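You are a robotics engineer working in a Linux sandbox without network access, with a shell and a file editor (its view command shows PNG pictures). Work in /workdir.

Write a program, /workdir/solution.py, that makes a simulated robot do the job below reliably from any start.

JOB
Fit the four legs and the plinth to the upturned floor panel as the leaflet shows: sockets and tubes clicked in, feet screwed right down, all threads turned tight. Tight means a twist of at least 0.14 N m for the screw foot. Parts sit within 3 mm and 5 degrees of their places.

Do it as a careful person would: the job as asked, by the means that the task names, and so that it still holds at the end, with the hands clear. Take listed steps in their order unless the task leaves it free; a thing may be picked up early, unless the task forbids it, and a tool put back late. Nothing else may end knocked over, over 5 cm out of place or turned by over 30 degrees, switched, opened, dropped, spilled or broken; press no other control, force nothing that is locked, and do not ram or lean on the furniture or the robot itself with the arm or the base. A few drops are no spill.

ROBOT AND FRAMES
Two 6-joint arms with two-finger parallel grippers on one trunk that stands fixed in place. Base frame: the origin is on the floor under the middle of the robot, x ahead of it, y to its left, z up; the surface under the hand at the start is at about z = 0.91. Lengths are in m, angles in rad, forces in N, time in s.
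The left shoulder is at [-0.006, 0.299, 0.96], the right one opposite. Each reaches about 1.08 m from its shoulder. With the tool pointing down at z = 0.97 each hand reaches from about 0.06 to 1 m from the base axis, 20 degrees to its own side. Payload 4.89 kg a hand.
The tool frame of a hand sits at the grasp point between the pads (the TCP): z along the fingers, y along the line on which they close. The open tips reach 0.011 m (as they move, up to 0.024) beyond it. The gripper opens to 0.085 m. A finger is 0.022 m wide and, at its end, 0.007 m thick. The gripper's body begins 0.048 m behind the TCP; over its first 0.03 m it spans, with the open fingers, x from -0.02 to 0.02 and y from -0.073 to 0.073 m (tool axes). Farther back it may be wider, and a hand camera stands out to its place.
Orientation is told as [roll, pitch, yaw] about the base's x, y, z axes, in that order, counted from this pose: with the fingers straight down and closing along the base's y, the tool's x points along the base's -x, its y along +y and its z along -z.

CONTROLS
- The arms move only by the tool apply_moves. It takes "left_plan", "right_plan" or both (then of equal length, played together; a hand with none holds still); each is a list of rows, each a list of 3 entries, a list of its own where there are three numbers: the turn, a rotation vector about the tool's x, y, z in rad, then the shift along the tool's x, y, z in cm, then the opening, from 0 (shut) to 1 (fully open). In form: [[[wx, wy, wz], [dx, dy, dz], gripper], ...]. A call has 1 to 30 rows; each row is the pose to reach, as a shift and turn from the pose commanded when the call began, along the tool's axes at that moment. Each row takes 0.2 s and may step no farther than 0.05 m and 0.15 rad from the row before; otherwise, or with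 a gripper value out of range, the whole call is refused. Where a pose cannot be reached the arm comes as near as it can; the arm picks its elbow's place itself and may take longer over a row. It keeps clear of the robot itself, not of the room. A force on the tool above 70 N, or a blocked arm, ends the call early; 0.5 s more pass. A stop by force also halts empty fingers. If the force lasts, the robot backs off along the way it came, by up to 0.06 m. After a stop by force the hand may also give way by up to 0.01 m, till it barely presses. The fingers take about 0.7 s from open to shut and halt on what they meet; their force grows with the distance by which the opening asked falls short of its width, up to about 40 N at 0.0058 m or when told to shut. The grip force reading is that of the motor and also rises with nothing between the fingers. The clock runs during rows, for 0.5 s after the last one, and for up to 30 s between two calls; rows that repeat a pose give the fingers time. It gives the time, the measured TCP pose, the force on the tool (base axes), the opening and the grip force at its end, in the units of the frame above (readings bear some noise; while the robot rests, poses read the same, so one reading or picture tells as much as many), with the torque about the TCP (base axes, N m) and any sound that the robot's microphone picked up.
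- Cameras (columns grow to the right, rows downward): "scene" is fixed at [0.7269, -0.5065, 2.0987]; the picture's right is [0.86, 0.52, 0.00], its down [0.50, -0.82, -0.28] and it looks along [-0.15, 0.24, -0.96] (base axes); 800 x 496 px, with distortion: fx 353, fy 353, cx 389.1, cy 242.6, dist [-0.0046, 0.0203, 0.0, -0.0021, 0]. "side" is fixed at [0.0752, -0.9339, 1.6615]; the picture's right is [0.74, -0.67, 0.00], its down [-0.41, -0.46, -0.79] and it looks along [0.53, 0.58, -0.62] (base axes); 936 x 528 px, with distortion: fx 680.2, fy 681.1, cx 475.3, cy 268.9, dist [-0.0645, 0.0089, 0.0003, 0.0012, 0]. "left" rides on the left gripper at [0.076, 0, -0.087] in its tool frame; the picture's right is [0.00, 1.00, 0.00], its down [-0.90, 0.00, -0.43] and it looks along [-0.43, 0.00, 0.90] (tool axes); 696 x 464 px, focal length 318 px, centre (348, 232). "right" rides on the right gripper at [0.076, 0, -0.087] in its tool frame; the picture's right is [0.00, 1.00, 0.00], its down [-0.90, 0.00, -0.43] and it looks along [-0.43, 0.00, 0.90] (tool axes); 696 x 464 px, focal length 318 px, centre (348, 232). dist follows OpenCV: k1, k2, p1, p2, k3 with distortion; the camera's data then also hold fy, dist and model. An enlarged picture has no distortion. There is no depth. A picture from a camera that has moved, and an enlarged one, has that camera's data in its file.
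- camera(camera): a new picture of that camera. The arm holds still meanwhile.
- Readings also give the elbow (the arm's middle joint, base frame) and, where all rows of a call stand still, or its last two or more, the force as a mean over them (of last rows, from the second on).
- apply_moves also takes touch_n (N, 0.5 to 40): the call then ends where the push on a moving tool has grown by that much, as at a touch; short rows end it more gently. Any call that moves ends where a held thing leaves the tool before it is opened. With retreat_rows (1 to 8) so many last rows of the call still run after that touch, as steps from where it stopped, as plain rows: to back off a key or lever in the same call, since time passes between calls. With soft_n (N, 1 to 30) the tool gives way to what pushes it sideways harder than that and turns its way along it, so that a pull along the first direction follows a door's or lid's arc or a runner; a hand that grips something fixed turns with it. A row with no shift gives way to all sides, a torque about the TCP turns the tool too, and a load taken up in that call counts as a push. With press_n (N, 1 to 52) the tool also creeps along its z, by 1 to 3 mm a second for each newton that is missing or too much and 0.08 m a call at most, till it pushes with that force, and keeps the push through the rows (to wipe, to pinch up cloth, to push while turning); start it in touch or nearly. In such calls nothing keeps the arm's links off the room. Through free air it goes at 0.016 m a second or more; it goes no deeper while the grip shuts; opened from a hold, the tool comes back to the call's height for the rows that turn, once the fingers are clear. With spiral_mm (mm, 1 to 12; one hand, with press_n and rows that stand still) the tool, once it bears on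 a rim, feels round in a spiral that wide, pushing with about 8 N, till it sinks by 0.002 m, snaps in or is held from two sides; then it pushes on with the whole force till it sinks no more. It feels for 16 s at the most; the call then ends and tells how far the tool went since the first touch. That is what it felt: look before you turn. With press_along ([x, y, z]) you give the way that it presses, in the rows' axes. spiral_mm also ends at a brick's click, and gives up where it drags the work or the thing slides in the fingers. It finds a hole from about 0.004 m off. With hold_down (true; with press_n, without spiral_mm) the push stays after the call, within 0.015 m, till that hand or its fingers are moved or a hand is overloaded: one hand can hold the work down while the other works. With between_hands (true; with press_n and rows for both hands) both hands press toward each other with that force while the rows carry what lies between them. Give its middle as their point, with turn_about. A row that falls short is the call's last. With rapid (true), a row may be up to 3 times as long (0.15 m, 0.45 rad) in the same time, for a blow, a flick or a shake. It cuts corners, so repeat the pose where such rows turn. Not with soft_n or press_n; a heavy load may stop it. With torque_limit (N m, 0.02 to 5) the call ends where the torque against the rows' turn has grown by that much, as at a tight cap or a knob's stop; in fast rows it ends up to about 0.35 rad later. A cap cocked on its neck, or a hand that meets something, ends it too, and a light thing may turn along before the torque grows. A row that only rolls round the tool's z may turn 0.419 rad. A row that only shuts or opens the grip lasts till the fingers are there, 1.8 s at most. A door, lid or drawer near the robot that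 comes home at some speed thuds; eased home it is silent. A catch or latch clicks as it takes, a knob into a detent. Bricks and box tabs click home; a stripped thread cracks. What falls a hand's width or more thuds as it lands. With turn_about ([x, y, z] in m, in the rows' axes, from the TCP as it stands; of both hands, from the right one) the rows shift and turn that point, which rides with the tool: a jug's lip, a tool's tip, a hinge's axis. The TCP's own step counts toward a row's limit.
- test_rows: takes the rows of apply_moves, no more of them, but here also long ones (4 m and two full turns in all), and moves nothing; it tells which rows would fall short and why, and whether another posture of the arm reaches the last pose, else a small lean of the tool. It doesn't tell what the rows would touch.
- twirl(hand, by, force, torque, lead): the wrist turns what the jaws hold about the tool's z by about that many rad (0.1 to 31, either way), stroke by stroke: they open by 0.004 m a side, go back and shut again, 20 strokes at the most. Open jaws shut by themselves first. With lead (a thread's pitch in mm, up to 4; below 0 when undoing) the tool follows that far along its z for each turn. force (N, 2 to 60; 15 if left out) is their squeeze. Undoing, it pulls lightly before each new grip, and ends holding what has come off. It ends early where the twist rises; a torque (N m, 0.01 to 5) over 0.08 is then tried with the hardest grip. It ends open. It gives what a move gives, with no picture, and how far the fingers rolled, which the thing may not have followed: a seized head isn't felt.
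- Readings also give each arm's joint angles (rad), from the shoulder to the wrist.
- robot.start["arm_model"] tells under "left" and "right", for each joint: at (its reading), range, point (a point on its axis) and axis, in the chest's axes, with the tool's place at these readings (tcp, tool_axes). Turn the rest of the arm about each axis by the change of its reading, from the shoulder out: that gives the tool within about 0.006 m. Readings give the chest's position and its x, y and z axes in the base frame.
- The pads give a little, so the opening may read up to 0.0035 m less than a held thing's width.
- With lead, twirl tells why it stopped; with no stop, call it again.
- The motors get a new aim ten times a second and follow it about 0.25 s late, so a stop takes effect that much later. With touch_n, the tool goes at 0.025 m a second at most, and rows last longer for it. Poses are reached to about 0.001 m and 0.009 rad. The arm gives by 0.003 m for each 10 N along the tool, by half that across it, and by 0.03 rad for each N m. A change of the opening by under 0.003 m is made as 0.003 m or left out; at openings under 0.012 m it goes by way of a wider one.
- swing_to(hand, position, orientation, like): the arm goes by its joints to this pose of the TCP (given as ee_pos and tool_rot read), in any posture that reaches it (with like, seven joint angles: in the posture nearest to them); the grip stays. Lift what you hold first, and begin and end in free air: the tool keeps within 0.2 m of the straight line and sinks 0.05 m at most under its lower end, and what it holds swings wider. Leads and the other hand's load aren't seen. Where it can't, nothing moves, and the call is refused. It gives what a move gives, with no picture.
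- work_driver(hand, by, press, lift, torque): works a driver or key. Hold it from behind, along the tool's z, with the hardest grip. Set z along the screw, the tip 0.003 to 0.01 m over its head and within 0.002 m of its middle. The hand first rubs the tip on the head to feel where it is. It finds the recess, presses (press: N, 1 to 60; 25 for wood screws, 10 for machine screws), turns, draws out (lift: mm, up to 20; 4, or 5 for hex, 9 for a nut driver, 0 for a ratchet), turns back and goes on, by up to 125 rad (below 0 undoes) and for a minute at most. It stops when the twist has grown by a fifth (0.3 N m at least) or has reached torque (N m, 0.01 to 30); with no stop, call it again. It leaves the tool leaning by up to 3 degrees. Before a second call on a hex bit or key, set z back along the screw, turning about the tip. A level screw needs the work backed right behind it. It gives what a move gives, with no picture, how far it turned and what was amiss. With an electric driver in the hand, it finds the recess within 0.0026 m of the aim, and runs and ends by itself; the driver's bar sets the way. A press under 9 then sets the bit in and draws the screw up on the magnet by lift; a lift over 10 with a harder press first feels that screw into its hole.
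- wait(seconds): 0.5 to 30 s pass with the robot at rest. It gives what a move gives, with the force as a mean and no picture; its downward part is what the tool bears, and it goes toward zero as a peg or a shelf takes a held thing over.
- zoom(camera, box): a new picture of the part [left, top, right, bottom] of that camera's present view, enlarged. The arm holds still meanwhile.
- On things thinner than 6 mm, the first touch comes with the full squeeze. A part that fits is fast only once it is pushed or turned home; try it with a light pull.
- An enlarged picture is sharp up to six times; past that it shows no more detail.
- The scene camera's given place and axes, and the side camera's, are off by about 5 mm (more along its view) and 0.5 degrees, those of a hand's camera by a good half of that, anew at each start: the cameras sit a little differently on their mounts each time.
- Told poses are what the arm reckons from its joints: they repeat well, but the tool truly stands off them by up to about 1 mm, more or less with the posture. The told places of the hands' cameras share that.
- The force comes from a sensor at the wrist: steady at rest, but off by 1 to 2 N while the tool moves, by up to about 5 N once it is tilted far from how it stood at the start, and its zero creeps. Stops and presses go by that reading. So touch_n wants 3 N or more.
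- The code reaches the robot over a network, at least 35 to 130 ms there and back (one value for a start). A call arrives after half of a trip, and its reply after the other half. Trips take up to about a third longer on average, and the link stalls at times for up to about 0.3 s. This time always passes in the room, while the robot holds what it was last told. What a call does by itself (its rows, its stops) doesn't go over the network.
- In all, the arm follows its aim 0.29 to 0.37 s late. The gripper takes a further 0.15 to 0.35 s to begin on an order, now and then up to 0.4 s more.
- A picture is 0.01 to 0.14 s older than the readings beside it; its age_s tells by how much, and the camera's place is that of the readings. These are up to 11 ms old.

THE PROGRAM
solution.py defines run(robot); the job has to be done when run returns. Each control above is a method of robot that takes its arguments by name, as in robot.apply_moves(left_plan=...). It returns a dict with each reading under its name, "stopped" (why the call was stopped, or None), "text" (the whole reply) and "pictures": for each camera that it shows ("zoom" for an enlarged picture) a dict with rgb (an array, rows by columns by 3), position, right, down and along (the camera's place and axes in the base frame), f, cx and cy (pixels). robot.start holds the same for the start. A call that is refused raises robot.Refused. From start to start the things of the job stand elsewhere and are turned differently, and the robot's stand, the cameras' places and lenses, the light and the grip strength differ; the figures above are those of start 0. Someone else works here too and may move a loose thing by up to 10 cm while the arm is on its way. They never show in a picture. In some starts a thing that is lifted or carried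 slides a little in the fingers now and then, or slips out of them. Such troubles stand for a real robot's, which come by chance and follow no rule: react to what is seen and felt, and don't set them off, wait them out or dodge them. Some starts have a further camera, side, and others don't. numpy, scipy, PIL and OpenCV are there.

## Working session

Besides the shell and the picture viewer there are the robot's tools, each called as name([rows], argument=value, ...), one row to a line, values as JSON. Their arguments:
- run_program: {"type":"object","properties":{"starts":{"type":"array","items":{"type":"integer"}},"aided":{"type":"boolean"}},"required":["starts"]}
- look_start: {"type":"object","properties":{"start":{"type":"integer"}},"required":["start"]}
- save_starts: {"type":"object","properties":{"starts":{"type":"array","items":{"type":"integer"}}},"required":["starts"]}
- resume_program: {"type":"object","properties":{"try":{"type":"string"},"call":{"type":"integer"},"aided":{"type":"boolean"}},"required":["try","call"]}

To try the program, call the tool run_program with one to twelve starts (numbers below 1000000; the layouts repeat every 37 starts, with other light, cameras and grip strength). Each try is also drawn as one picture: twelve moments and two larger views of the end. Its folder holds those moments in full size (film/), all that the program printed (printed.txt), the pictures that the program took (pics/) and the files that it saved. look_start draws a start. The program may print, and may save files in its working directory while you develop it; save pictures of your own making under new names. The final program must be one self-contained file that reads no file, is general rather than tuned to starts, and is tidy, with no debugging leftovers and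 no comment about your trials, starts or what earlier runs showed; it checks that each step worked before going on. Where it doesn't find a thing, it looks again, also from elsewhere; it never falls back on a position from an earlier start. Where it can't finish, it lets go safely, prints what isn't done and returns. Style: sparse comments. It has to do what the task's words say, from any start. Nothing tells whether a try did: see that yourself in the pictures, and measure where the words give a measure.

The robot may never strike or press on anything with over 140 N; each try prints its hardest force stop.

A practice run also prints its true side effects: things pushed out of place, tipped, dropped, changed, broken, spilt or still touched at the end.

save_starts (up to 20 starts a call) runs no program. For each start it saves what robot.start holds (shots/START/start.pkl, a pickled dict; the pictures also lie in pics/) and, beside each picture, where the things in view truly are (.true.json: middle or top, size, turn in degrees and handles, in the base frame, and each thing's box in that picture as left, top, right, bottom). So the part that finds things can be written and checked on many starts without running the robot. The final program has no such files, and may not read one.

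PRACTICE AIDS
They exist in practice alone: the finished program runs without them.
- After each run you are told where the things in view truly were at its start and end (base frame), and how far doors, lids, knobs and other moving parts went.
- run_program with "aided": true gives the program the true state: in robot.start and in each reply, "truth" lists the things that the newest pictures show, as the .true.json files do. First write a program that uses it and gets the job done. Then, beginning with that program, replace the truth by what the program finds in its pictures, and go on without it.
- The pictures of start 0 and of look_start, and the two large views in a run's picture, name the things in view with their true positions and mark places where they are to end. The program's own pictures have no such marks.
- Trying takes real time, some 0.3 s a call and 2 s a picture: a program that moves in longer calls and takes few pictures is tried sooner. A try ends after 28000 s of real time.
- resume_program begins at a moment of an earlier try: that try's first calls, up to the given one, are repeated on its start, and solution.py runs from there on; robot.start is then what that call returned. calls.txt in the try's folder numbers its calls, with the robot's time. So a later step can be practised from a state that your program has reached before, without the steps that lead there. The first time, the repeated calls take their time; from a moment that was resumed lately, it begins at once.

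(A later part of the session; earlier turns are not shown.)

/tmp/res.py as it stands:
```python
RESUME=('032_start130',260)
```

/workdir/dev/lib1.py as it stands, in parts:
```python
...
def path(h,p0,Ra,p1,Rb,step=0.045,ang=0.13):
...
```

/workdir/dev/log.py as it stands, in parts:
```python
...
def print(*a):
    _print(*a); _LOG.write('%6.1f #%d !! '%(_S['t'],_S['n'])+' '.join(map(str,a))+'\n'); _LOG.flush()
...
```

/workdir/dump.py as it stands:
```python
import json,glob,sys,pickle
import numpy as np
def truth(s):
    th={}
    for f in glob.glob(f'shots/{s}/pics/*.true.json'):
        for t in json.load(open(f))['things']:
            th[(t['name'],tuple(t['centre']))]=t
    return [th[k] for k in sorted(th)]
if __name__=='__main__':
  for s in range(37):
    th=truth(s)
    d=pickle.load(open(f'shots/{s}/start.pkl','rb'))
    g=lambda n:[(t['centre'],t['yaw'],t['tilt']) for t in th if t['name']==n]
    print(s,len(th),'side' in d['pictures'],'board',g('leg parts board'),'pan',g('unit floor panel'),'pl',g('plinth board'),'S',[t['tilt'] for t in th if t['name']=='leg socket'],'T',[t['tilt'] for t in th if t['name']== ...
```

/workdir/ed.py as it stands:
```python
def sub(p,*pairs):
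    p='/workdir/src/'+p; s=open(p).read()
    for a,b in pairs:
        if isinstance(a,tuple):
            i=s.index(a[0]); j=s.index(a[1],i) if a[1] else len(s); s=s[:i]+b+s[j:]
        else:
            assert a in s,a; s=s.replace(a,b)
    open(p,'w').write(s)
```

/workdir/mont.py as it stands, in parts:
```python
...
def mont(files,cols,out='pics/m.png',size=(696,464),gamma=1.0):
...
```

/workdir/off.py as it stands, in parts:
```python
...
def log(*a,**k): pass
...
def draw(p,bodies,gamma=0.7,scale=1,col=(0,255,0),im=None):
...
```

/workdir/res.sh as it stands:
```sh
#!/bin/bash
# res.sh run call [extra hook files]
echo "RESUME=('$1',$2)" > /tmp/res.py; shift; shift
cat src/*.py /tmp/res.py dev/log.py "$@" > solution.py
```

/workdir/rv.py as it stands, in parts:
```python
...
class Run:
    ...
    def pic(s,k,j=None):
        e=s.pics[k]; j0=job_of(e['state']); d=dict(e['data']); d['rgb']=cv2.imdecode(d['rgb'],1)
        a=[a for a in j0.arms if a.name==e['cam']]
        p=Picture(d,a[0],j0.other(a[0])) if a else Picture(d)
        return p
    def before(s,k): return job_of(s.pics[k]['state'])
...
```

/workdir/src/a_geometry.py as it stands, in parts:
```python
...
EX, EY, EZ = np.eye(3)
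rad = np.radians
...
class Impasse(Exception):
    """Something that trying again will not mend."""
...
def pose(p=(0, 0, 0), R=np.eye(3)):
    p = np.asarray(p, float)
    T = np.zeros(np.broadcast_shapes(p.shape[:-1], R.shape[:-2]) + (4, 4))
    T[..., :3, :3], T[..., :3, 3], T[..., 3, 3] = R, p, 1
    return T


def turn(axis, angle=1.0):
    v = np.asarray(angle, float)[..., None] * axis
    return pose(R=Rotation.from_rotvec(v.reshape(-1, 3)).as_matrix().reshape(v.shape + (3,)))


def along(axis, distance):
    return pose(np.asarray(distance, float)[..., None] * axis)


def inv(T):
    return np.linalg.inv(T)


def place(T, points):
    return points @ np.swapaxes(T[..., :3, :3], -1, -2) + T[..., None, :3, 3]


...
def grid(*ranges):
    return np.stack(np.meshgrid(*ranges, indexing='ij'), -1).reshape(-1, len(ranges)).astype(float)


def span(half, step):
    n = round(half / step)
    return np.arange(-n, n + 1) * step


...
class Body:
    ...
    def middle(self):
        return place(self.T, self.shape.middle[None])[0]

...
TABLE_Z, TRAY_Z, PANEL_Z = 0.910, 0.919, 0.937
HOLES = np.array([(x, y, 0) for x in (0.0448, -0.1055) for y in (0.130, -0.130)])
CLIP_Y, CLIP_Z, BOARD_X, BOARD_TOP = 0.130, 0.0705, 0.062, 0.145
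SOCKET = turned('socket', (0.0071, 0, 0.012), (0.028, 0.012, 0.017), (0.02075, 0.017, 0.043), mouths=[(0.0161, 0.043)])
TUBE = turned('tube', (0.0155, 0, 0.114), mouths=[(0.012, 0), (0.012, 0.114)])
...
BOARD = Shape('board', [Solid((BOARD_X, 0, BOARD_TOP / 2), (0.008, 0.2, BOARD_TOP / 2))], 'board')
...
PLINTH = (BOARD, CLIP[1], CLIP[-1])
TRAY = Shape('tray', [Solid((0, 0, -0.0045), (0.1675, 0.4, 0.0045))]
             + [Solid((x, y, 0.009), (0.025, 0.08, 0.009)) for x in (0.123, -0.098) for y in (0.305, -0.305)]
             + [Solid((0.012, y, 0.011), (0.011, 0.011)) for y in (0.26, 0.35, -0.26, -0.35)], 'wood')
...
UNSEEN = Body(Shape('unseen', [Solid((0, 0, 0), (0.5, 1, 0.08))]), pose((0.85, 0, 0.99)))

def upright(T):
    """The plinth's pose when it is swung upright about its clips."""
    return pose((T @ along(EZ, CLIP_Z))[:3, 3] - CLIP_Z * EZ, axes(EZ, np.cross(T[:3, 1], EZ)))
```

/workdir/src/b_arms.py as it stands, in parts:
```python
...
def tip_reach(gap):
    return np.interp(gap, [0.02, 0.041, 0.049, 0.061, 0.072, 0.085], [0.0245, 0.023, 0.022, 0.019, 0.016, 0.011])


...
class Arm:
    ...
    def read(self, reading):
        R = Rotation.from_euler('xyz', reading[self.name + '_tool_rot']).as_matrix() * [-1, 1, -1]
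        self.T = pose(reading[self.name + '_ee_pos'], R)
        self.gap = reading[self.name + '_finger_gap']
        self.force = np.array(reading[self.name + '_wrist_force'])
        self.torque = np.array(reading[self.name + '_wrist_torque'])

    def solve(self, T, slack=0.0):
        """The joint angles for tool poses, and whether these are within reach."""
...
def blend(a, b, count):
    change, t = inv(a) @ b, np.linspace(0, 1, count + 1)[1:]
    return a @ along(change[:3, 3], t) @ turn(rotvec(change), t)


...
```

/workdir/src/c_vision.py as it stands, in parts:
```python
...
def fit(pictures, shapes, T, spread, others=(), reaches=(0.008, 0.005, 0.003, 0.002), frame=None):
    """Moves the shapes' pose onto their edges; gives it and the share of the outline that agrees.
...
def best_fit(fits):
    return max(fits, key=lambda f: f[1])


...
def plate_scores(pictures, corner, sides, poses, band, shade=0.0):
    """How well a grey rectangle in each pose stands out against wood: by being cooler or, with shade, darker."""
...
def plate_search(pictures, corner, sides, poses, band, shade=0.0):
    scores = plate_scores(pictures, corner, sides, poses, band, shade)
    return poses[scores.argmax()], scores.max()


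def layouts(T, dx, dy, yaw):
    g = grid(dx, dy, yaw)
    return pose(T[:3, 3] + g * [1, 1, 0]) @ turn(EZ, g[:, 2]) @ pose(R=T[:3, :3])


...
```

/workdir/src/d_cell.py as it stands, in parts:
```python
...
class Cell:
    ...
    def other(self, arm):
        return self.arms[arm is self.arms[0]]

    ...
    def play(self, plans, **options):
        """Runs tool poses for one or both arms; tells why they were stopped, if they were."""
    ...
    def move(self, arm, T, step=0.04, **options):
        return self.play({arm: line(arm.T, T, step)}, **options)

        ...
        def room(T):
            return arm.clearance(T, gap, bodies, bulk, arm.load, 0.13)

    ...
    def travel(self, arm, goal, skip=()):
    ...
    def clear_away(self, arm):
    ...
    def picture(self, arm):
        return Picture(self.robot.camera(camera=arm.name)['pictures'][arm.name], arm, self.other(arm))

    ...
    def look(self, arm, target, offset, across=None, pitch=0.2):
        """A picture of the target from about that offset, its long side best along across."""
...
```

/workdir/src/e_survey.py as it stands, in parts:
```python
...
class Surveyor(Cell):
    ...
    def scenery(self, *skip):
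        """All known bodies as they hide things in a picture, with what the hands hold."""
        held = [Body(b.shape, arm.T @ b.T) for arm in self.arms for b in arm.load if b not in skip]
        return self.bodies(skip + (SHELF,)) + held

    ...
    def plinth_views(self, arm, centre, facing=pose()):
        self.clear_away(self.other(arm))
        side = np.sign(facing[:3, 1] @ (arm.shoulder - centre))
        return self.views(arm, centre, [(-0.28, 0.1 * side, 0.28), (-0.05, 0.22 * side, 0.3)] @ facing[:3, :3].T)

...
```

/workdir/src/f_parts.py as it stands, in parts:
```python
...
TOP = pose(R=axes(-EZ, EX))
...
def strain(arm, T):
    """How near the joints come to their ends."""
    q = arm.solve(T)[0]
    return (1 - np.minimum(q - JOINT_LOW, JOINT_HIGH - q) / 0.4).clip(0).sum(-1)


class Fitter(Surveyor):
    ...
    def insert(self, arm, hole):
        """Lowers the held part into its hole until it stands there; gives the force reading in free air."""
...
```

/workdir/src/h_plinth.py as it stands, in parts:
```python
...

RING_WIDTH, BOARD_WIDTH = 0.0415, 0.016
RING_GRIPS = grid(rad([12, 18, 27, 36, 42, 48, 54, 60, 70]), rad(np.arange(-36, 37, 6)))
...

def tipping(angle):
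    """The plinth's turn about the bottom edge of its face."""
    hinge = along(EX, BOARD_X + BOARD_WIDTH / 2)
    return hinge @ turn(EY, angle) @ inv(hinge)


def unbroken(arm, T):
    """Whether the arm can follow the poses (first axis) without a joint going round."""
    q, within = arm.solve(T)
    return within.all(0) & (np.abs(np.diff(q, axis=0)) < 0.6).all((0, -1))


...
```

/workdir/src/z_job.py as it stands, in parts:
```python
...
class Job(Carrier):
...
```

```bash
cd /workdir && tail -32 runs/036_start30/log.txt | cut -c1-200; python3 - <<'E'
import os; os.chdir('/workdir')
import sys; sys.path.insert(0,'.')
from dump import truth
for t in truth(30): print(t['name'],t['centre'],t['size'],t['yaw'],t['tilt'])
print()
for s in (3,6,7,8,10,25,28,29,0,1):
    print(s,[(t['centre'],t['yaw'],t['tilt']) for t in truth(s) if t['name'] in('plinth board','unit floor panel')])
E
```

```text
 391.5 #175 p49 gripped 31.6
 412.7 #182 p51 in hand 0.84 [-0.61, -0.08, -0.06] [0.0, 1.17, 0.04] ERR [0.2, 0.3, 0.5] tilt 1.2/1
 412.7 #182 p51 panel 0.71 [-0.71, -1.24] PERR [0.5, 0.0]
 412.7 #182 p51 target 0.76 [-0.33, 1.26, -0.75] PERR [-0.2, -1.2]
 418.4 #184 p51 lowered 4 [0.17, -0.12, 3.0] [0.1, 0.3, 0.2]
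 419.8 #185 p51 press 32 [-4.1, -1.9, 15.4] 1014.0
 421.2 #186 p51 TEXT heard: snap
 421.2 #186 p51 press 48 [-7.9, -3.5, 28.2] 1012.7 sounds=heard: snap
 436.8 #194 p53 inspect tube 0.84 [0.63, -0.18, -0.86] ERR [0.0, 0.1, 0.4] tilt 89.9/90
 436.8 #194 p53 plan 1.3 0.15 -89.7 [103.1, -13.0, 20.0, 0.1]
 444.4 #197 p54 before 0.79 1.14
 449.6 #199 p54 gripped 31.6
 469.4 #207 p56 in hand 0.91 [-0.79, -0.64, 0.93] [0.09, -0.5, 0.55] ERR [-0.0, -0.4, 0.5] tilt 0.9/1
 469.4 #207 p56 panel 0.81 [-0.12, 1.15] PERR [-0.3, -0.0]
 469.4 #207 p56 target 0.83 [1.26, -1.1, -1.35] PERR [-0.4, 1.1]
 474.9 #209 p56 lowered 4 [-0.3, 0.6, 3.1] [0.3, 0.1, 1.6]
 476.1 #210 p56 press 32 [1.1, 0.4, 16.9] 1048.3
 477.3 #211 p56 TEXT heard: snap
 477.3 #211 p56 press 48 [3.1, -1.7, 34.4] 1047.2 sounds=heard: snap
 492.9 #219 p58 inspect tube 0.81 [1.36, -0.01, 0.31] ERR [0.7, 0.7, 1.3] tilt 90.2/90
 492.9 #219 p58 plan 2.26 17.6 77.0 [97.4, 18.9, 16.0, -0.3]
 498.1 #221 p59 before 0.74 1.41
 502.5 #223 p59 gripped 32.4
 524.8 #230 p61 in hand 0.8 [-0.72, -1.28, 2.28] [-0.06, 0.74, 0.33] ERR [0.3, -1.1, 0.4] tilt 0.6/1
 524.8 #230 p61 panel 0.87 [-2.25, -0.54] PERR [0.5, 0.6]
 524.8 #230 p61 target 0.73 [2.14, 0.74, -0.51] PERR [-1.7, 0.0]
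 530.4 #232 p61 lowered 4 [-0.09, -0.28, 2.7] [-0.3, -0.4, 0.6]
 531.6 #233 p61 press 32 [-2.0, -0.6, 15.0] 1041.6
 533.0 #234 p61 TEXT heard: snap
 533.0 #234 p61 press 48 [-2.3, -3.2, 27.4] 1040.2 sounds=heard: snap
 541.4 #238 !! Not done: foot 1, foot 2, foot 3, foot 4, plinth.
 541.4 #238 !! end t=541 calls 238 pics 61 cpu 53
leg parts board [0.683, -0.11, 0.925] [0.8, 0.335, 0.031] -91.0 0
leg socket [0.534, -0.376, 0.941] [0.058, 0.058, 0.043] 52.0 26
leg socket [0.549, 0.26, 0.941] [0.058, 0.058, 0.043] 112.0 25
leg socket [0.589, 0.152, 0.947] [0.058, 0.058, 0.043] -91.0 0
leg socket [0.592, -0.513, 0.938] [0.058, 0.058, 0.043] -135.0 47
leg tube [0.666, 0.149, 0.935] [0.031, 0.031, 0.114] -82.0 90
leg tube [0.673, -0.34, 0.935] [0.031, 0.031, 0.114] 176.0 90
leg tube [0.697, -0.419, 0.935] [0.031, 0.031, 0.114] -12.0 90
leg tube [0.737, 0.283, 0.935] [0.031, 0.031, 0.114] 97.0 90
plinth board [1.088, -0.121, 0.947] [0.4, 0.083, 0.145] 84.0 42
screw foot [0.801, -0.372, 0.945] [0.049, 0.049, 0.051] -91.0 0
screw foot [0.809, 0.148, 0.945] [0.049, 0.049, 0.051] -91.0 0
screw foot [0.884, -0.469, 0.929] [0.049, 0.049, 0.051] 86.0 70
screw foot [0.892, 0.295, 0.929] [0.049, 0.049, 0.051] 146.0 70
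unit floor panel [0.683, -0.11, 0.928] [0.364, 0.301, 0.018] -91.0 0

3 [([0.877, 0.099, 0.991], 93.0, 0), ([0.642, -0.024, 0.928], -90.0, 0)]
6 [([0.933, 0.015, 0.991], 86.0, 0), ([0.639, 0.0, 0.928], -90.0, 0)]
7 [([0.866, 0.079, 0.991], 78.0, 0), ([0.589, -0.1, 0.928], -90.0, 0)]
8 [([0.987, 0.027, 0.982], 89.0, 0), ([0.639, 0.0, 0.928], -90.0, 0)]
10 [([0.921, 0.007, 0.991], 87.0, 0), ([0.689, 0.0, 0.928], -90.0, 0)]
25 [([0.922, 0.157, 0.991], 85.0, 0), ([0.677, -0.008, 0.928], -90.0, 0)]
28 [([1.047, -0.129, 0.991], 86.0, 0), ([0.789, -0.15, 0.928], -90.0, 0)]
29 [([0.893, 0.068, 0.991], -95.0, 0), ([0.63, 0.014, 0.928], 179.0, 0)]
0 [([0.852, -0.024, 0.991], -83.0, 0), ([0.574, -0.046, 0.928], -90.0, 0)]
1 [([0.904, 0.055, 0.991], -94.0, 0), ([0.639, 0.0, 0.928], -90.0, 0)]
```

```bash
cd /workdir && python3 t_top.py | cut -c1-260; sed -n 20,45p rv.py; grep -n 'plinth\|listed' runs/036_start30/log.txt | head; python3 rv.py 036_start30 14 15 20 21 >/dev/null; ls shots/30/pics
```

```text
[ 1.063      -0.121       0.96863095] [[ 1.0874453  -0.1235693   0.94586966]] upright [ 1.01189186 -0.11562832  0.9825    ]
left 0 []
left 0.03 []
left 0.06 []
left 0.1 []
left -0.05 []
right 0 []
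right 0.03 []
right 0.06 [(60, 0, 0), (60, 1, 0), (64, 1, -3), (68, 1, -5), (72, 1, -6), (76, 1, -12)]
right 0.1 [(52, 0, 30), (52, 1, 30), (56, 1, 30), (60, 1, 30), (64, 1, 22), (68, 1, 5), (72, 1, -11), (76, 1, -28)]
right -0.05 []
0 3.121780786620213 ['right'] [ 0. 28. -0.] [np.float64(20.0)] [-0.066 -0.1  ] 2.2853429317474365
-0.015 2.409774227036449 ['right'] [ 0. 21. -0.] [np.float64(35.0)] [-0.066 -0.1  ] 2.93811297416687
-0.03 2.89463886549793 ['right'] [ 0. 28. -0.] [np.float64(0.0)] [-0.066  0.1  ] 2.062701463699341
    j=Job(Rb); j.panel,j.plinth,j.plinth_fitted=d['panel'],d['plinth'],d['plinth_fitted']; j.furniture={b.shape:b for b in [SHELF]+mk(d['furniture'][1:])}; j.loose=mk(d['loose'])
    j.fitted={ALL[n]:h for n,h in d['fitted'].items()}; j.secured={(ALL[n],h) for n,h in d['secured']}
    for a,e in zip(j.arms,d['arms']): a.lens,a.opening,a.width,a.load,a.T,a.gap=e['lens'],e['opening'],e['width'],mk(e['load']),e['T'],e['gap']
    return j
class Run:
    def __init__(s,name):
        s.dir=glob.glob('/workdir/runs/'+name+'*')[0] if not glob.glob('/workdir/runs/'+name) else '/workdir/runs/'+name
        s.pics={p['pic']:p for p in stream(s.dir+'/pics.pkl')}; s.states={d['n']:d for d in stream(s.dir+'/states.pkl')}
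    def pic(s,k,j=None):
        e=s.pics[k]; j0=job_of(e['state']); d=dict(e['data']); d['rgb']=cv2.imdecode(d['rgb'],1)
        a=[a for a in j0.arms if a.name==e['cam']]
        p=Picture(d,a[0],j0.other(a[0])) if a else Picture(d)
        return p
    def before(s,k): return job_of(s.pics[k]['state'])
    def after(s,k): return job_of(s.states.get(s.pics[k]['n'],s.pics[k]['state']))
if __name__=='__main__':
    r=Run(sys.argv[1]); ims=[]
    for k in map(int,sys.argv[2:]):
        p=r.pic(k); j=r.after(k)
        im=draw(p,[b for b in j.scenery() if b.shape.name not in('unseen','leaflet')]+([Body(BORES,j.panel)] if j.panel is not None else []),gamma=.6,scale=1.15)
        m=cv2.resize(p.fingers,im.shape[1::-1],interpolation=0); im[(m>0)&(cv2.erode(m,np.ones((3,3)))==0)]=(0,0,255)
        cv2.putText(im,str(k),(5,25),0,.9,(0,255,255),2); ims.append(im)
    mont(ims,2 if len(ims)<7 else 3,size=(800,533) if len(ims)<7 else (600,400))
1:  80.3 #47 p22 plinth 0.18 [0.75, -0.11, 0.92] [-0.0, -0.0, -1.1] ERR [-306.6, 14.7, 44.5] yaw -91.1/84.0 tilt 42
2:  80.3 #47 p22 listed [0.68, 0.27, 0.94] found=[('socket', np.float64(1.84)), ('socket', np.float64(1.69)), ('tube', np.float64(1.85)), ('tube', np.float64(1.67)), ('foot', np.float64(1.73)), ('foot', np.float64(1.5))]
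3:  80.3 #47 p22 listed [0.68, -0.49, 0.94] found=[('socket', np.float64(1.84)), ('socket', np.float64(1.74)), ('socket', np.float64(1.69)), ('socket', np.float64(1.59)), ('tube', np.float64(1.85)), ('tube', np.float64(1.74)), ('tube', np.float64(1.67)), ('tube', np.float64(1.53)), ('foot', np.float64(1.73)), ('foot', np.float64(1.67)), ('foot', np.float64(1.56)), ('foot', np.float64(1.5))]
94: 541.4 #238 !! Not done: foot 1, foot 2, foot 3, foot 4, plinth.
000_left.json
000_left.png
000_left.true.json
000_right.json
000_right.png
000_right.true.json
000_scene.json
000_scene.png
000_scene.true.json
000_side.json
000_side.png
000_side.true.json
```

View /workdir/pics/m.png

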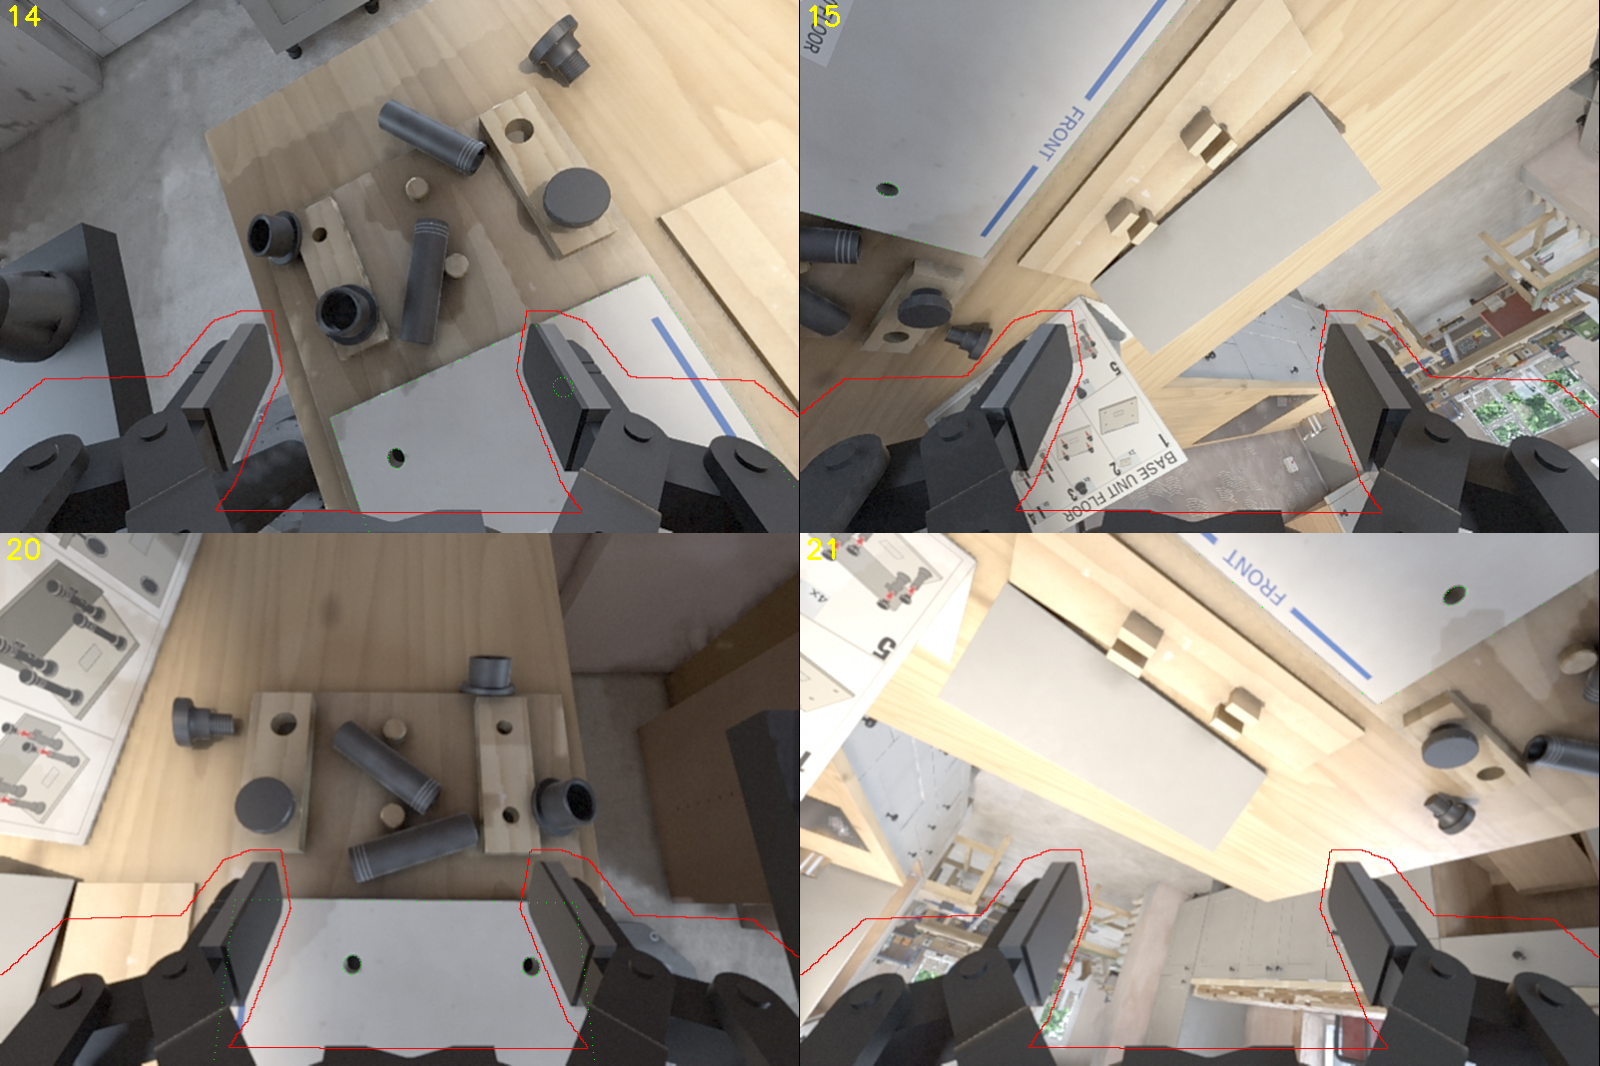

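```bash
cd /workdir && cat > t_lean.py <<'E'
from rv import *
import os
LEAN=rad(42.8)
def toppling(angle):
    hinge = along(EX, BOARD_X - 0.008)
    return hinge @ turn(EY, -angle) @ inv(hinge)
def find_leaning(pictures, centre, floor, reach, others):
    corner, sides, fits = np.array([BOARD_X + 0.008, -0.2, 0]), (0.4 * EY, BOARD_TOP * EZ), []
    for facing,shade in itertools.product((0,np.pi),(0,)):
        lean = turn(EZ, facing) @ along(EX, -BOARD_X) @ toppling(LEAN)
        spots = layouts(pose((*centre[:2], floor)), span(reach, 0.015), span(reach, 0.02), span(0.45, 0.075))
        spot = spots[plate_scores(pictures, corner, sides, spots @ lean, 0.02,shade).argmax()]
        spots = layouts(spot, span(0.016, 0.004), span(0.02, 0.005), span(0.08, 0.02))
        T,sc = plate_search(pictures, corner, sides, spots @ lean, 0.01,shade)
        fits.append(fit(pictures, [BOARD], T, (0.01, 0.01, 0.003, 0.01, 0.05, 0.05), others, (0.012, 0.008, 0.005, 0.003, 0.002),pose(Body(BOARD,T).middle,(T@inv(toppling(LEAN)))[:3,:3])))
        print(facing,round(sc,2),round(fits[-1][1],2),Body(BOARD,fits[-1][0]).middle.round(4),np.degrees(np.arccos(fits[-1][0][2,2])).round(1))
    return best_fit(fits)
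if __name__=='__main__':
  for name in sys.argv[1:]:
    r=Run(name); ks=[15,16,21,22] if 'side' in [p['cam'] for p in r.pics.values()][:3] else [14,15,20,21]
    ps=[r.pic(k) for k in ks]; j=r.before(ks[-1]); t=time.time(); print(name)
    T,a=find_leaning(ps,j.panel[:3,3]+.3*EX,TABLE_Z,.22,j.scenery(*PLINTH,TRAY,UNSEEN.shape)); print(time.time()-t)
    if '30' in name: mont([draw(p,[Body(BOARD,T)],gamma=.8,scale=1.15) for p in ps],2,size=(800,533))
E
python3 t_lean.py 036_start148 036_start150 036_start175 036_start30
```

```text
036_start148
0 0.21 0.3 [ 0.904  -0.0214  0.9522] 40.3
3.141592653589793 0.34 0.5 [ 0.8663 -0.0205  0.9637] 45.2
0.8907599449157715
036_start150
0 0.25 0.22 [ 0.8269 -0.0374  0.9719] 38.8
3.141592653589793 0.26 0.36 [ 1.0491 -0.0539  0.9655] 44.8
1.0921599864959717
036_start175
0 0.21 0.24 [ 0.9066 -0.0367  0.9719] 42.5
3.141592653589793 0.4 0.47 [ 0.9578 -0.0199  0.9576] 57.7
0.8801164627075195
036_start30
0 0.25 0.18 [ 0.7703 -0.1222  0.9704] 42.7
3.141592653589793 0.55 0.81 [ 1.0644 -0.1178  0.968 ] 41.9
0.7695074081420898
```

View /workdir/pics/m.png

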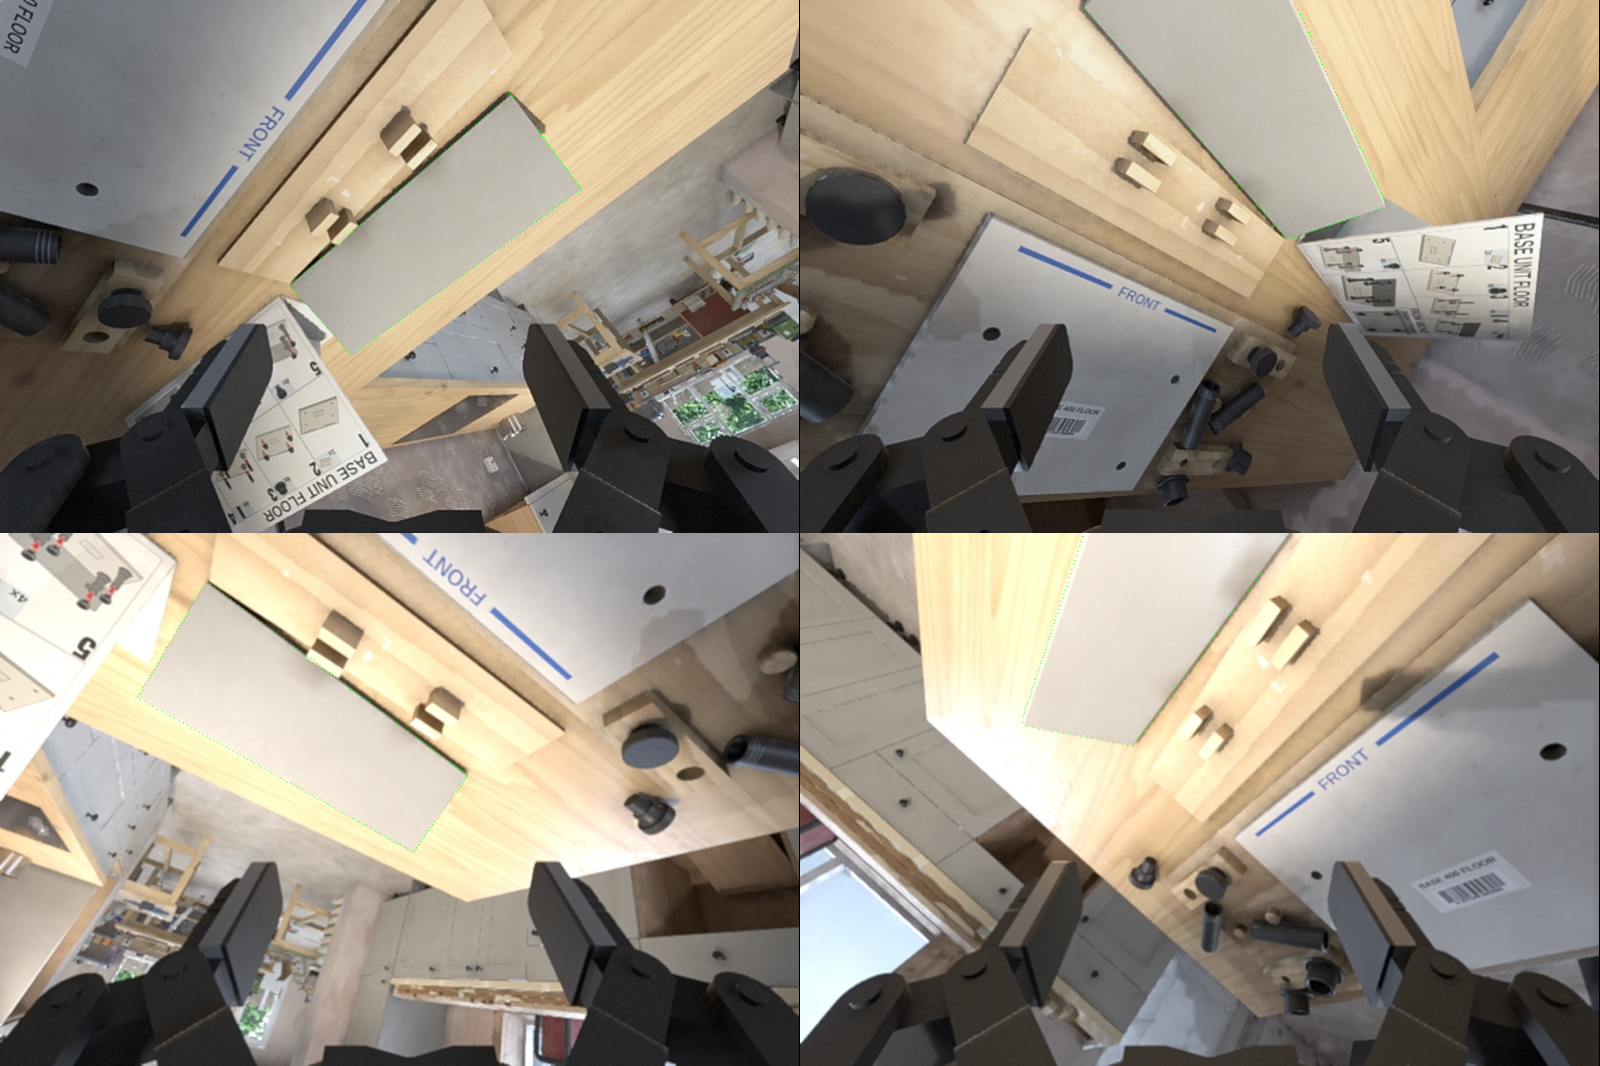

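```bash
cd /workdir && python3 - <<'E'
from ed import sub
sub('a_geometry.py',
('''CLIP_Y, CLIP_Z, BOARD_X, BOARD_TOP = 0.130, 0.0705, 0.062, 0.145
''','''CLIP_Y, CLIP_Z, BOARD_X, BOARD_TOP, BOARD_WIDTH = 0.130, 0.0705, 0.062, 0.145, 0.016
ON_CLIPS = rad(-42.5)
'''),
('''def upright(T):''','''def tipping(angle):
    """The plinth's turn about a bottom edge of its board: towards its face or, below 0, its clips."""
    hinge = along(EX, BOARD_X + np.sign(angle) * BOARD_WIDTH / 2)
    return hinge @ turn(EY, angle) @ inv(hinge)


def tilt_of(T):
    return -np.arcsin(T[2, 0])


def upright(T):'''))
sub('h_plinth.py',
('RING_WIDTH, BOARD_WIDTH = 0.0415, 0.016','RING_WIDTH = 0.0415'),
(('def tipping(angle):','def unbroken'),''))
s=open('src/c_vision.py').read()+'''

def fit_leaning(pictures, T, others, spread=(0.01, 0.01, 0.003, 0.01, 0.05, 0.05)):
    frame = pose(Body(BOARD, T).middle, upright(T)[:3, :3])
    return fit(pictures, [BOARD], T, spread, others, (0.012, 0.008, 0.005, 0.003, 0.002), frame)


def find_leaning(pictures, centre, reach, others):
    """The plinth where it has toppled away from the robot and hides the clips that it leans on."""
    corner, sides = (BOARD_X + BOARD_WIDTH / 2) * EX - 0.2 * EY, (0.4 * EY, BOARD_TOP * EZ)
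    spot, lean = pose((*centre[:2], TABLE_Z)), turn(EZ, np.pi) @ along(EX, -BOARD_X) @ tipping(ON_CLIPS)
    for ranges, band in (((span(reach, 0.015), span(reach, 0.02), span(0.45, 0.075)), 0.02),
                         ((span(0.016, 0.004), span(0.02, 0.005), span(0.08, 0.02)), 0.01)):
        spot = plate_search(pictures, corner, sides, layouts(spot, *ranges) @ lean, band)[0] @ inv(lean)
    return fit_leaning(pictures, spot @ lean, others)
'''
open('src/c_vision.py','w').write(s)
E
cat > dev/e30.py <<'E'
def _adv(self):
    middle=self.panel[:3,3]; centre=middle+.3*EX
    pictures = [p for arm in self.arms for p in self.plinth_views(arm, centre * [1, 1, 0] + EZ)]
    self.plinth,a=find_leaning(pictures,centre,.22,self.scenery(*PLINTH)); log('lean',a,np.degrees(tilt_of(self.plinth)),plinth=self.plinth)
    y, lean, yaw, roll = grid(span(0.16, 0.02), rad([48, 52, 56, 60]), span(0.3,0.15), [0, np.pi]).T
    spots = np.c_[np.full(len(y), BOARD_X), y, np.full(len(y), BOARD_TOP)]
    G = pose(R=upright(self.plinth)[:3,:3]) @ turn(EZ, np.pi + yaw) @ turn(EY, -lean) @ TOP @ pose((0.011, 0, -tip_reach(0))) @ turn(EZ, roll)
    G = np.where(G[:,2:3,3:4]*0==0,G,G)
    log('G',G[0,:3,3],G[0,:3,2])
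    T = pose(place(self.plinth, spots)) @ G
    best=[]
    for arm in self.arms:
        ok=arm.solve(along(EZ,.02)@T)[1]&(self.room(arm,T,0,PLINTH)>.01)
        cost=np.where(ok,strain(arm,T)+6*np.abs(y)+2*lean+2*np.abs(yaw),np.inf); best.append((cost.min(),cost.argmin(),arm))
    c,i,arm=min(best,key=lambda b:b[0]); other=self.other(arm); log('plan',c,y[i],np.degrees(lean[i]),yaw[i],roll[i],T[i,:3,3],arm.name)
    self.clear_away(other); arm.opening=0
    self.travel(arm,along(EZ,.02)@T[i])
    c=Body(BOARD,self.plinth).middle
    self.look(other,c,np.array([-.15,.3*other.side,.25]))
    self.move(arm,along(EZ,-.004)@T[i],.003,touch_n=3); log('touch',1e3*(arm.T-T[i])[:3,3],arm.force)
    for k in range(8):
        tilt=tilt_of(self.plinth); step=min(rad(8),-tilt)
        base=self.plinth@inv(tipping(tilt)); goal=base@tipping(tilt+step)
        d=place(goal,spots[i:i+1])[0]-place(self.plinth,spots[i:i+1])[0]
        down=-arm.T[:3,:3].T@goal[:3,2]
        self.play({arm:[arm.T]*3+list(blend(arm.T,pose(d)@arm.T,8))},press_n=PRESS,press_along=down.tolist())
        ps=[self.picture(h) for h in self.arms]
        f=[fit_leaning(ps,t,self.scenery(*PLINTH),(0.01,0.004,0.002,0.01,0.1,0.05)) for t in (self.plinth,goal)]
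        self.plinth,a=best_fit(f)
        log('step',a,np.degrees(tilt_of(self.plinth)),arm.force,1e3*(place(inv(self.plinth),(arm.T@inv(G[i]))[None,:3,3])[0]-spots[i]),1e3*(self.plinth@inv(tipping(tilt_of(self.plinth))))[:3,3],plinth=self.plinth)
        if tilt_of(self.plinth)>-rad(2): break
    self.move(arm,along(EZ,.03)@arm.T,.003)
    self.picture(other); log('end',plinth=self.plinth)
    raise Impasse('test over')
Job.advance_plinth=_adv
PRESS=7
E
cat /tmp/sv1.out; python3 - <<'E'
import os; os.chdir('/workdir')
import sys; sys.path.insert(0,'.')
from off import *
G=turn(EZ,np.pi)@turn(EZ, np.pi) @ turn(EY, -rad(55)) @ TOP; print(G.round(2))
E
tail -4 runs/036_start30/calls.txt | cut -c1-150
```

```text
[[ 0.57 -0.    0.82  0.  ]
 [-0.   -1.   -0.    0.  ]
 [ 0.82  0.   -0.57  0.  ]
 [ 0.    0.    0.    1.  ]]
235 534.2 s apply_moves
236 536.4 s apply_moves
237 537.6 s apply_moves
238 541.4 s apply_moves
```

```bash
cd /workdir && ./res.sh 036_start30 237 dev/e30.py
```

```text
(no output)
```

resume_program(try="036_start30", call=237, aided=true)

```text
start 30: the program ran to its end; ended at 620 s after 43 calls; force stops 0; side effects: none; picture: runs/037_start30/film.png
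truly, at the start (base frame, m): unit floor panel middle [0.683, -0.11, 0.928], turned -91.0 degrees; plinth board middle [1.088, -0.121, 0.947], turned 84.0 degrees; leg socket middle [0.589, 0.152, 0.947], turned -91.0 degrees; leg socket middle [0.549, 0.26, 0.941], turned 112.0 degrees; leg socket middle [0.534, -0.376, 0.941], turned 52.0 degrees; leg socket middle [0.592, -0.513, 0.938], turned -135.0 degrees; leg tube middle [0.666, 0.149, 0.935], turned -82.0 degrees; leg tube middle [0.737, 0.283, 0.935], turned 97.0 degrees; leg tube middle [0.673, -0.34, 0.935], turned 176.0 degrees; leg tube middle [0.697, -0.419, 0.935], turned -12.0 degrees; screw foot middle [0.809, 0.148, 0.945], turned -91.0 degrees; screw foot middle [0.892, 0.295, 0.929], turned 146.0 degrees; screw foot middle [0.801, -0.372, 0.945], turned -91.0 degrees; screw foot middle [0.884, -0.469, 0.929], turned 86.0 degrees; leg parts board middle [0.683, -0.11, 0.925], turned -91.0 degrees
truly, at the end (base frame, m): unit floor panel middle [0.614, -0.106, 0.928], turned -109.0 degrees; plinth board middle [1.085, -0.122, 0.947], turned 83.0 degrees; leg socket middle [0.698, 0.003, 0.948], turned -143.0 degrees; leg socket middle [0.555, 0.051, 0.948], turned 61.0 degrees; leg socket middle [0.473, -0.196, 0.948], turned 43.0 degrees; leg socket middle [0.615, -0.243, 0.948], turned 125.0 degrees; leg tube middle [0.555, 0.051, 1.0], turned 26.0 degrees; leg tube middle [0.698, 0.003, 1.0], turned 131.0 degrees; leg tube middle [0.473, -0.196, 1.0], turned 134.0 degrees; leg tube middle [0.615, -0.243, 1.0], turned -161.0 degrees; screw foot middle [0.809, 0.148, 0.945], turned -91.0 degrees; screw foot middle [0.892, 0.295, 0.929], turned 146.0 degrees; screw foot middle [0.801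, -0.372, 0.945], turned -91.0 degrees; screw foot middle [0.884, -0.469, 0.929], turned 86.0 degrees
Giving up: test over.
Not done: foot 1, foot 2, foot 3, foot 4, plinth.
end t=620 calls 280 pics 22 cpu 2
```

```bash
cd /workdir; cat runs/037_start30/log.txt | cut -c1-230; cat /tmp/sv1.out
```

```text
 567.1 #248 p4 lean 0.9 -42.2 ERR [0.7, 0.1, -1.3] yaw 84.0/84.0 tilt 42
 567.1 #248 p4 G [-0.01, 0.0, 0.02] [0.68, -0.29, -0.67]
 567.1 #248 p4 plan 2.83 0.12 60.0 0.0 3.1 [1.08, -0.24, 1.04] right
 580.5 #252 p5 touch [0.2, -0.1, 3.0] [1.4, -2.4, 3.2]
 583.5 #255 p7 step 0.88 -41.8 [0.9, -2.4, 1.8] [16.9, -1.9, -3.2] [1071.6, -120.6, 909.5] ERR [-0.2, -0.1, -0.4] yaw 83.6/83.0 tilt 42
 586.9 #258 p9 step 0.9 -41.8 [1.1, -2.5, 1.4] [36.2, -1.4, -15.9] [1071.5, -120.6, 909.6] ERR [-0.2, -0.0, -0.4] yaw 83.7/83.0 tilt 42
 590.2 #261 p11 step 0.86 -41.9 [1.1, -2.3, 1.9] [54.1, -1.3, -29.7] [1071.5, -120.4, 909.7] ERR [-0.2, 0.2, -0.3] yaw 83.7/83.0 tilt 42
 593.6 #264 p13 step 0.85 -41.7 [1.2, -2.3, 1.7] [72.1, -1.3, -42.1] [1071.5, -120.2, 909.9] ERR [-0.3, 0.4, 0.0] yaw 83.7/83.0 tilt 42
 597.0 #267 p15 step 0.86 -41.7 [1.3, -2.1, 1.4] [91.4, -1.3, -54.2] [1071.4, -120.4, 909.8] ERR [-0.4, 0.1, -0.1] yaw 83.6/83.0 tilt 42
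 600.4 #270 p17 step 0.84 -41.7 [1.5, -2.3, 1.9] [110.3, -1.3, -67.5] [1071.5, -120.3, 910.0] ERR [-0.3, 0.3, 0.1] yaw 83.8/83.0 tilt 42
 603.8 #273 p19 step 0.81 -41.8 [0.9, -2.5, 1.7] [128.1, -1.0, -79.7] [1071.2, -120.3, 910.1] ERR [-0.5, 0.2, 0.3] yaw 83.7/83.0 tilt 42
 607.1 #276 p21 step 0.67 -45.4 [1.3, -2.5, 1.2] [143.4, -1.8, -104.1] [1068.1, -120.0, 915.5] ERR [-1.5, 0.2, 1.2] yaw 83.8/83.0 tilt 42
 610.3 #278 p22 end ERR [-1.5, 0.2, 1.2] yaw 83.8/83.0 tilt 42
 610.3 #278 !! Giving up: test over.
 620.4 #280 !! Not done: foot 1, foot 2, foot 3, foot 4, plinth.
 620.4 #280 !! end t=620 calls 280 pics 22 cpu 2
11 38s min1.6 off socket[0.637, -0.42, 0.94] t0>socket e9 t156 s1.5 off foot[0.916, -0.313, 0.945] t0>foot e10 t29 s1.6
48 18s min1.5 off socket[0.637, -0.42, 0.94] t0>socket e6 t153 s1.4 off foot[0.916, -0.313, 0.945] t0>foot e3 t8 s1.6
62 14s min1.5 off foot[0.797, 0.343, 0.945] t0>foot e7 t23 s1.7
85 30s min1.5 off socket[0.637, -0.42, 0.94] t0>socket e4 t157 s1.5
97 31s min1.5 off tube[0.765, -0.569, 0.932] t84>tube e10 t71 s0.9
121 27s min1.2 MISS foot[0.88, 0.365, 0.929] t71
122 32s min1.5 off foot[0.916, -0.313, 0.945] t0>foot e3 t8 s1.6
129 46s min1.5 MISS foot[0.774, -0.376, 0.929] t71
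132 22s min1.4 off socket[0.592, -0.391, 0.947] t0>socket e3 t149 s1.5
175 30s min1.3 off tube[0.685, 0.495, 0.926] t90>tube e6 t90 s0.7
179 18s min1.1 MISS foot[0.824, -0.304, 0.929] t71
54 /tmp/sv1.txt
28.4444
```

```bash
cd /workdir; grep -nE '!!|STOP|short|panel' runs/036_start30/log.txt | cut -c1-150 | head -12; python3 - <<'E'
import os; os.chdir('/workdir')
import sys; sys.path.insert(0,'.')
from rv import *
r=Run('036_start30'); last=None
for k,p in r.pics.items():
    c=[(t['centre'],t['yaw']) for t in p['truth'] if t['name']=='unit floor panel']
    if c and c!=last: print(k,p['n'],p['cam'],c); last=c
E
python3 - <<'E'
s=open('/workdir/dev/e30.py').read()
i=s.index("    for k in range(8):"); j=s.index("    self.move(arm,along(EZ,.03)")
s=s[:i]+'''    self.move(arm,along(EZ,.003)@arm.T,.003); free=arm.force; log('free',free)
    tilt=tilt_of(self.plinth); u=self.plinth[:3,2]; n=self.plinth[:3,0]
    def rep(tag): log(tag,'n,u force',[(arm.force-free)@n,(arm.force-free)@u],1e3*(place(inv(self.plinth),(arm.T@inv(G[i]))[None,:3,3])[0]-spots[i]))
    self.move(arm,along(EZ,-.008)@arm.T,.002,touch_n=3); rep('touch')
    for k in range(4):
        self.move(arm,along(u,-.001)@arm.T); rep('press')
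    self.picture(other); log('mid',plinth=self.plinth)
    for k in range(7):
        self.move(arm,along(u,-.001)@along(n,.002)@arm.T); rep('draw')
'''+s[j:]
open('/workdir/dev/e31.py','w').write(s)
E
./res.sh 036_start30 237 dev/e31.py
```

```text
9: 143.0 #63 p26 panel 0.83 [1.23, -0.21] PERR [0.1, 0.5]
20: 206.7 #87 p31 panel 0.79 [0.25, -1.15] PERR [1.1, 0.3]
31: 252.2 #110 p36 panel 0.87 [-1.65, 1.46] PERR [0.6, -0.1]
42: 302.8 #133 p41 panel 0.83 [-1.69, -1.09] PERR [0.4, 0.8]
54: 354.1 #157 p46 panel 0.77 [1.58, 1.28] PERR [-0.3, 0.1]
66: 412.7 #182 p51 panel 0.71 [-0.71, -1.24] PERR [0.5, 0.0]
77: 469.4 #207 p56 panel 0.81 [-0.12, 1.15] PERR [-0.3, -0.0]
88: 524.8 #230 p61 panel 0.87 [-2.25, -0.54] PERR [0.5, 0.6]
94: 541.4 #238 !! Not done: foot 1, foot 2, foot 3, foot 4, plinth.
95: 541.4 #238 !! end t=541 calls 238 pics 61 cpu 53
1 3 scene [([0.683, -0.11, 0.928], -91.0)]
```

resume_program(try="036_start30", call=237, aided=true)

```text
start 30: the program ran to its end; ended at 605 s after 33 calls; force stops 0; side effects: none; picture: runs/038_start30/film.png
truly, at the start (base frame, m): unit floor panel middle [0.683, -0.11, 0.928], turned -91.0 degrees; plinth board middle [1.088, -0.121, 0.947], turned 84.0 degrees; leg socket middle [0.589, 0.152, 0.947], turned -91.0 degrees; leg socket middle [0.549, 0.26, 0.941], turned 112.0 degrees; leg socket middle [0.534, -0.376, 0.941], turned 52.0 degrees; leg socket middle [0.592, -0.513, 0.938], turned -135.0 degrees; leg tube middle [0.666, 0.149, 0.935], turned -82.0 degrees; leg tube middle [0.737, 0.283, 0.935], turned 97.0 degrees; leg tube middle [0.673, -0.34, 0.935], turned 176.0 degrees; leg tube middle [0.697, -0.419, 0.935], turned -12.0 degrees; screw foot middle [0.809,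 0.148, 0.945], turned -91.0 degrees; screw foot middle [0.892, 0.295, 0.929], turned 146.0 degrees; screw foot middle [0.801, -0.372, 0.945], turned -91.0 degrees; screw foot middle [0.884, -0.469, 0.929], turned 86.0 degrees; leg parts board middle [0.683, -0.11, 0.925], turned -91.0 degrees
truly, at the end (base frame, m): unit floor panel middle [0.683, -0.11, 0.928], turned -91.0 degrees; plinth board middle [1.079, -0.123, 0.947], turned 82.0 degrees; leg socket middle [0.73, 0.019, 0.948], turned -126.0 degrees; leg socket middle [0.58, 0.022, 0.948], turned 79.0 degrees; leg socket middle [0.575, -0.238, 0.948], turned 60.0 degrees; leg socket middle [0.725, -0.24, 0.948], turned 142.0 degrees; leg tube middle [0.58, 0.022, 1.0], turned 43.0 degrees; leg tube middle [0.73, 0.019, 1.0], turned 149.0 degrees; leg tube middle [0.575, -0.238, 1.0], turned 152.0 degrees; leg tube middle [0.725, -0.24, 1.0], turned -149.0 degrees; screw foot middle [0.81, 0.148, 0.945], turned -91.0 degrees; screw foot middle [0.892, 0.295, 0.929], turned 146.0 degrees; screw foot middle [0.801, -0.372, 0.945], turned -91.0 degrees; screw foot middle [0.884, -0.469, 0.929], turned 86.0 degrees
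Giving up: test over.
Not done: foot 1, foot 2, foot 3, foot 4, plinth.
end t=605 calls 270 pics 7 cpu 1
```

```bash
cd /workdir && cat runs/038_start30/log.txt | cut -c1-200
```

```text
 565.3 #248 p4 lean 0.9 -42.2 ERR [0.8, -0.0, -1.3] yaw 84.0/84.0 tilt 42
 565.3 #248 p4 G [-0.01, 0.0, 0.02] [0.68, -0.29, -0.67]
 565.3 #248 p4 plan 2.83 0.12 60.0 0.0 3.1 [1.08, -0.24, 1.04] right
 577.8 #252 p5 touch [-0.0, 0.4, 3.2] [1.0, -2.2, 3.0]
 578.8 #253 p5 free [1.2, -2.5, 1.4]
 580.4 #254 p5 touch n,u force [0.93, 1.18] [1.94, -0.52, 2.17]
 581.4 #255 p5 press n,u force [1.35, 2.97] [2.26, 0.02, 1.92]
 582.4 #256 p5 press n,u force [1.9, 4.0] [2.78, -0.1, 1.49]
 583.4 #257 p5 press n,u force [1.4, 4.3] [3.1, -0.1, 1.1]
 584.4 #258 p5 press n,u force [1.8, 5.6] [3.9, -0.0, 0.5]
 584.4 #259 p6 mid ERR [2.8, -0.0, -1.3] yaw 84.0/84.0 tilt 42
 585.5 #260 p6 draw n,u force [0.2, 5.1] [5.2, 0.1, -0.8]
 586.5 #261 p6 draw n,u force [0.8, 6.3] [7.1, 0.3, -2.1]
 587.5 #262 p6 draw n,u force [0.5, 5.5] [8.6, 0.2, -2.8]
 588.5 #263 p6 draw n,u force [-0.6, 5.0] [10.5, -0.0, -4.0]
 589.8 #264 p6 draw n,u force [-0.7, 4.7] [12.5, 0.3, -5.3]
 590.8 #265 p6 draw n,u force [-0.3, 5.8] [14.2, 0.6, -6.7]
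 591.8 #266 p6 draw n,u force [-0.9, 4.3] [15.9, 0.3, -7.9]
 594.8 #268 p7 end ERR [9.8, 2.0, -1.3] yaw 84.0/82.0 tilt 42
 594.8 #268 !! Giving up: test over.
 604.9 #270 !! Not done: foot 1, foot 2, foot 3, foot 4, plinth.
 604.9 #270 !! end t=605 calls 270 pics 7 cpu 1
```

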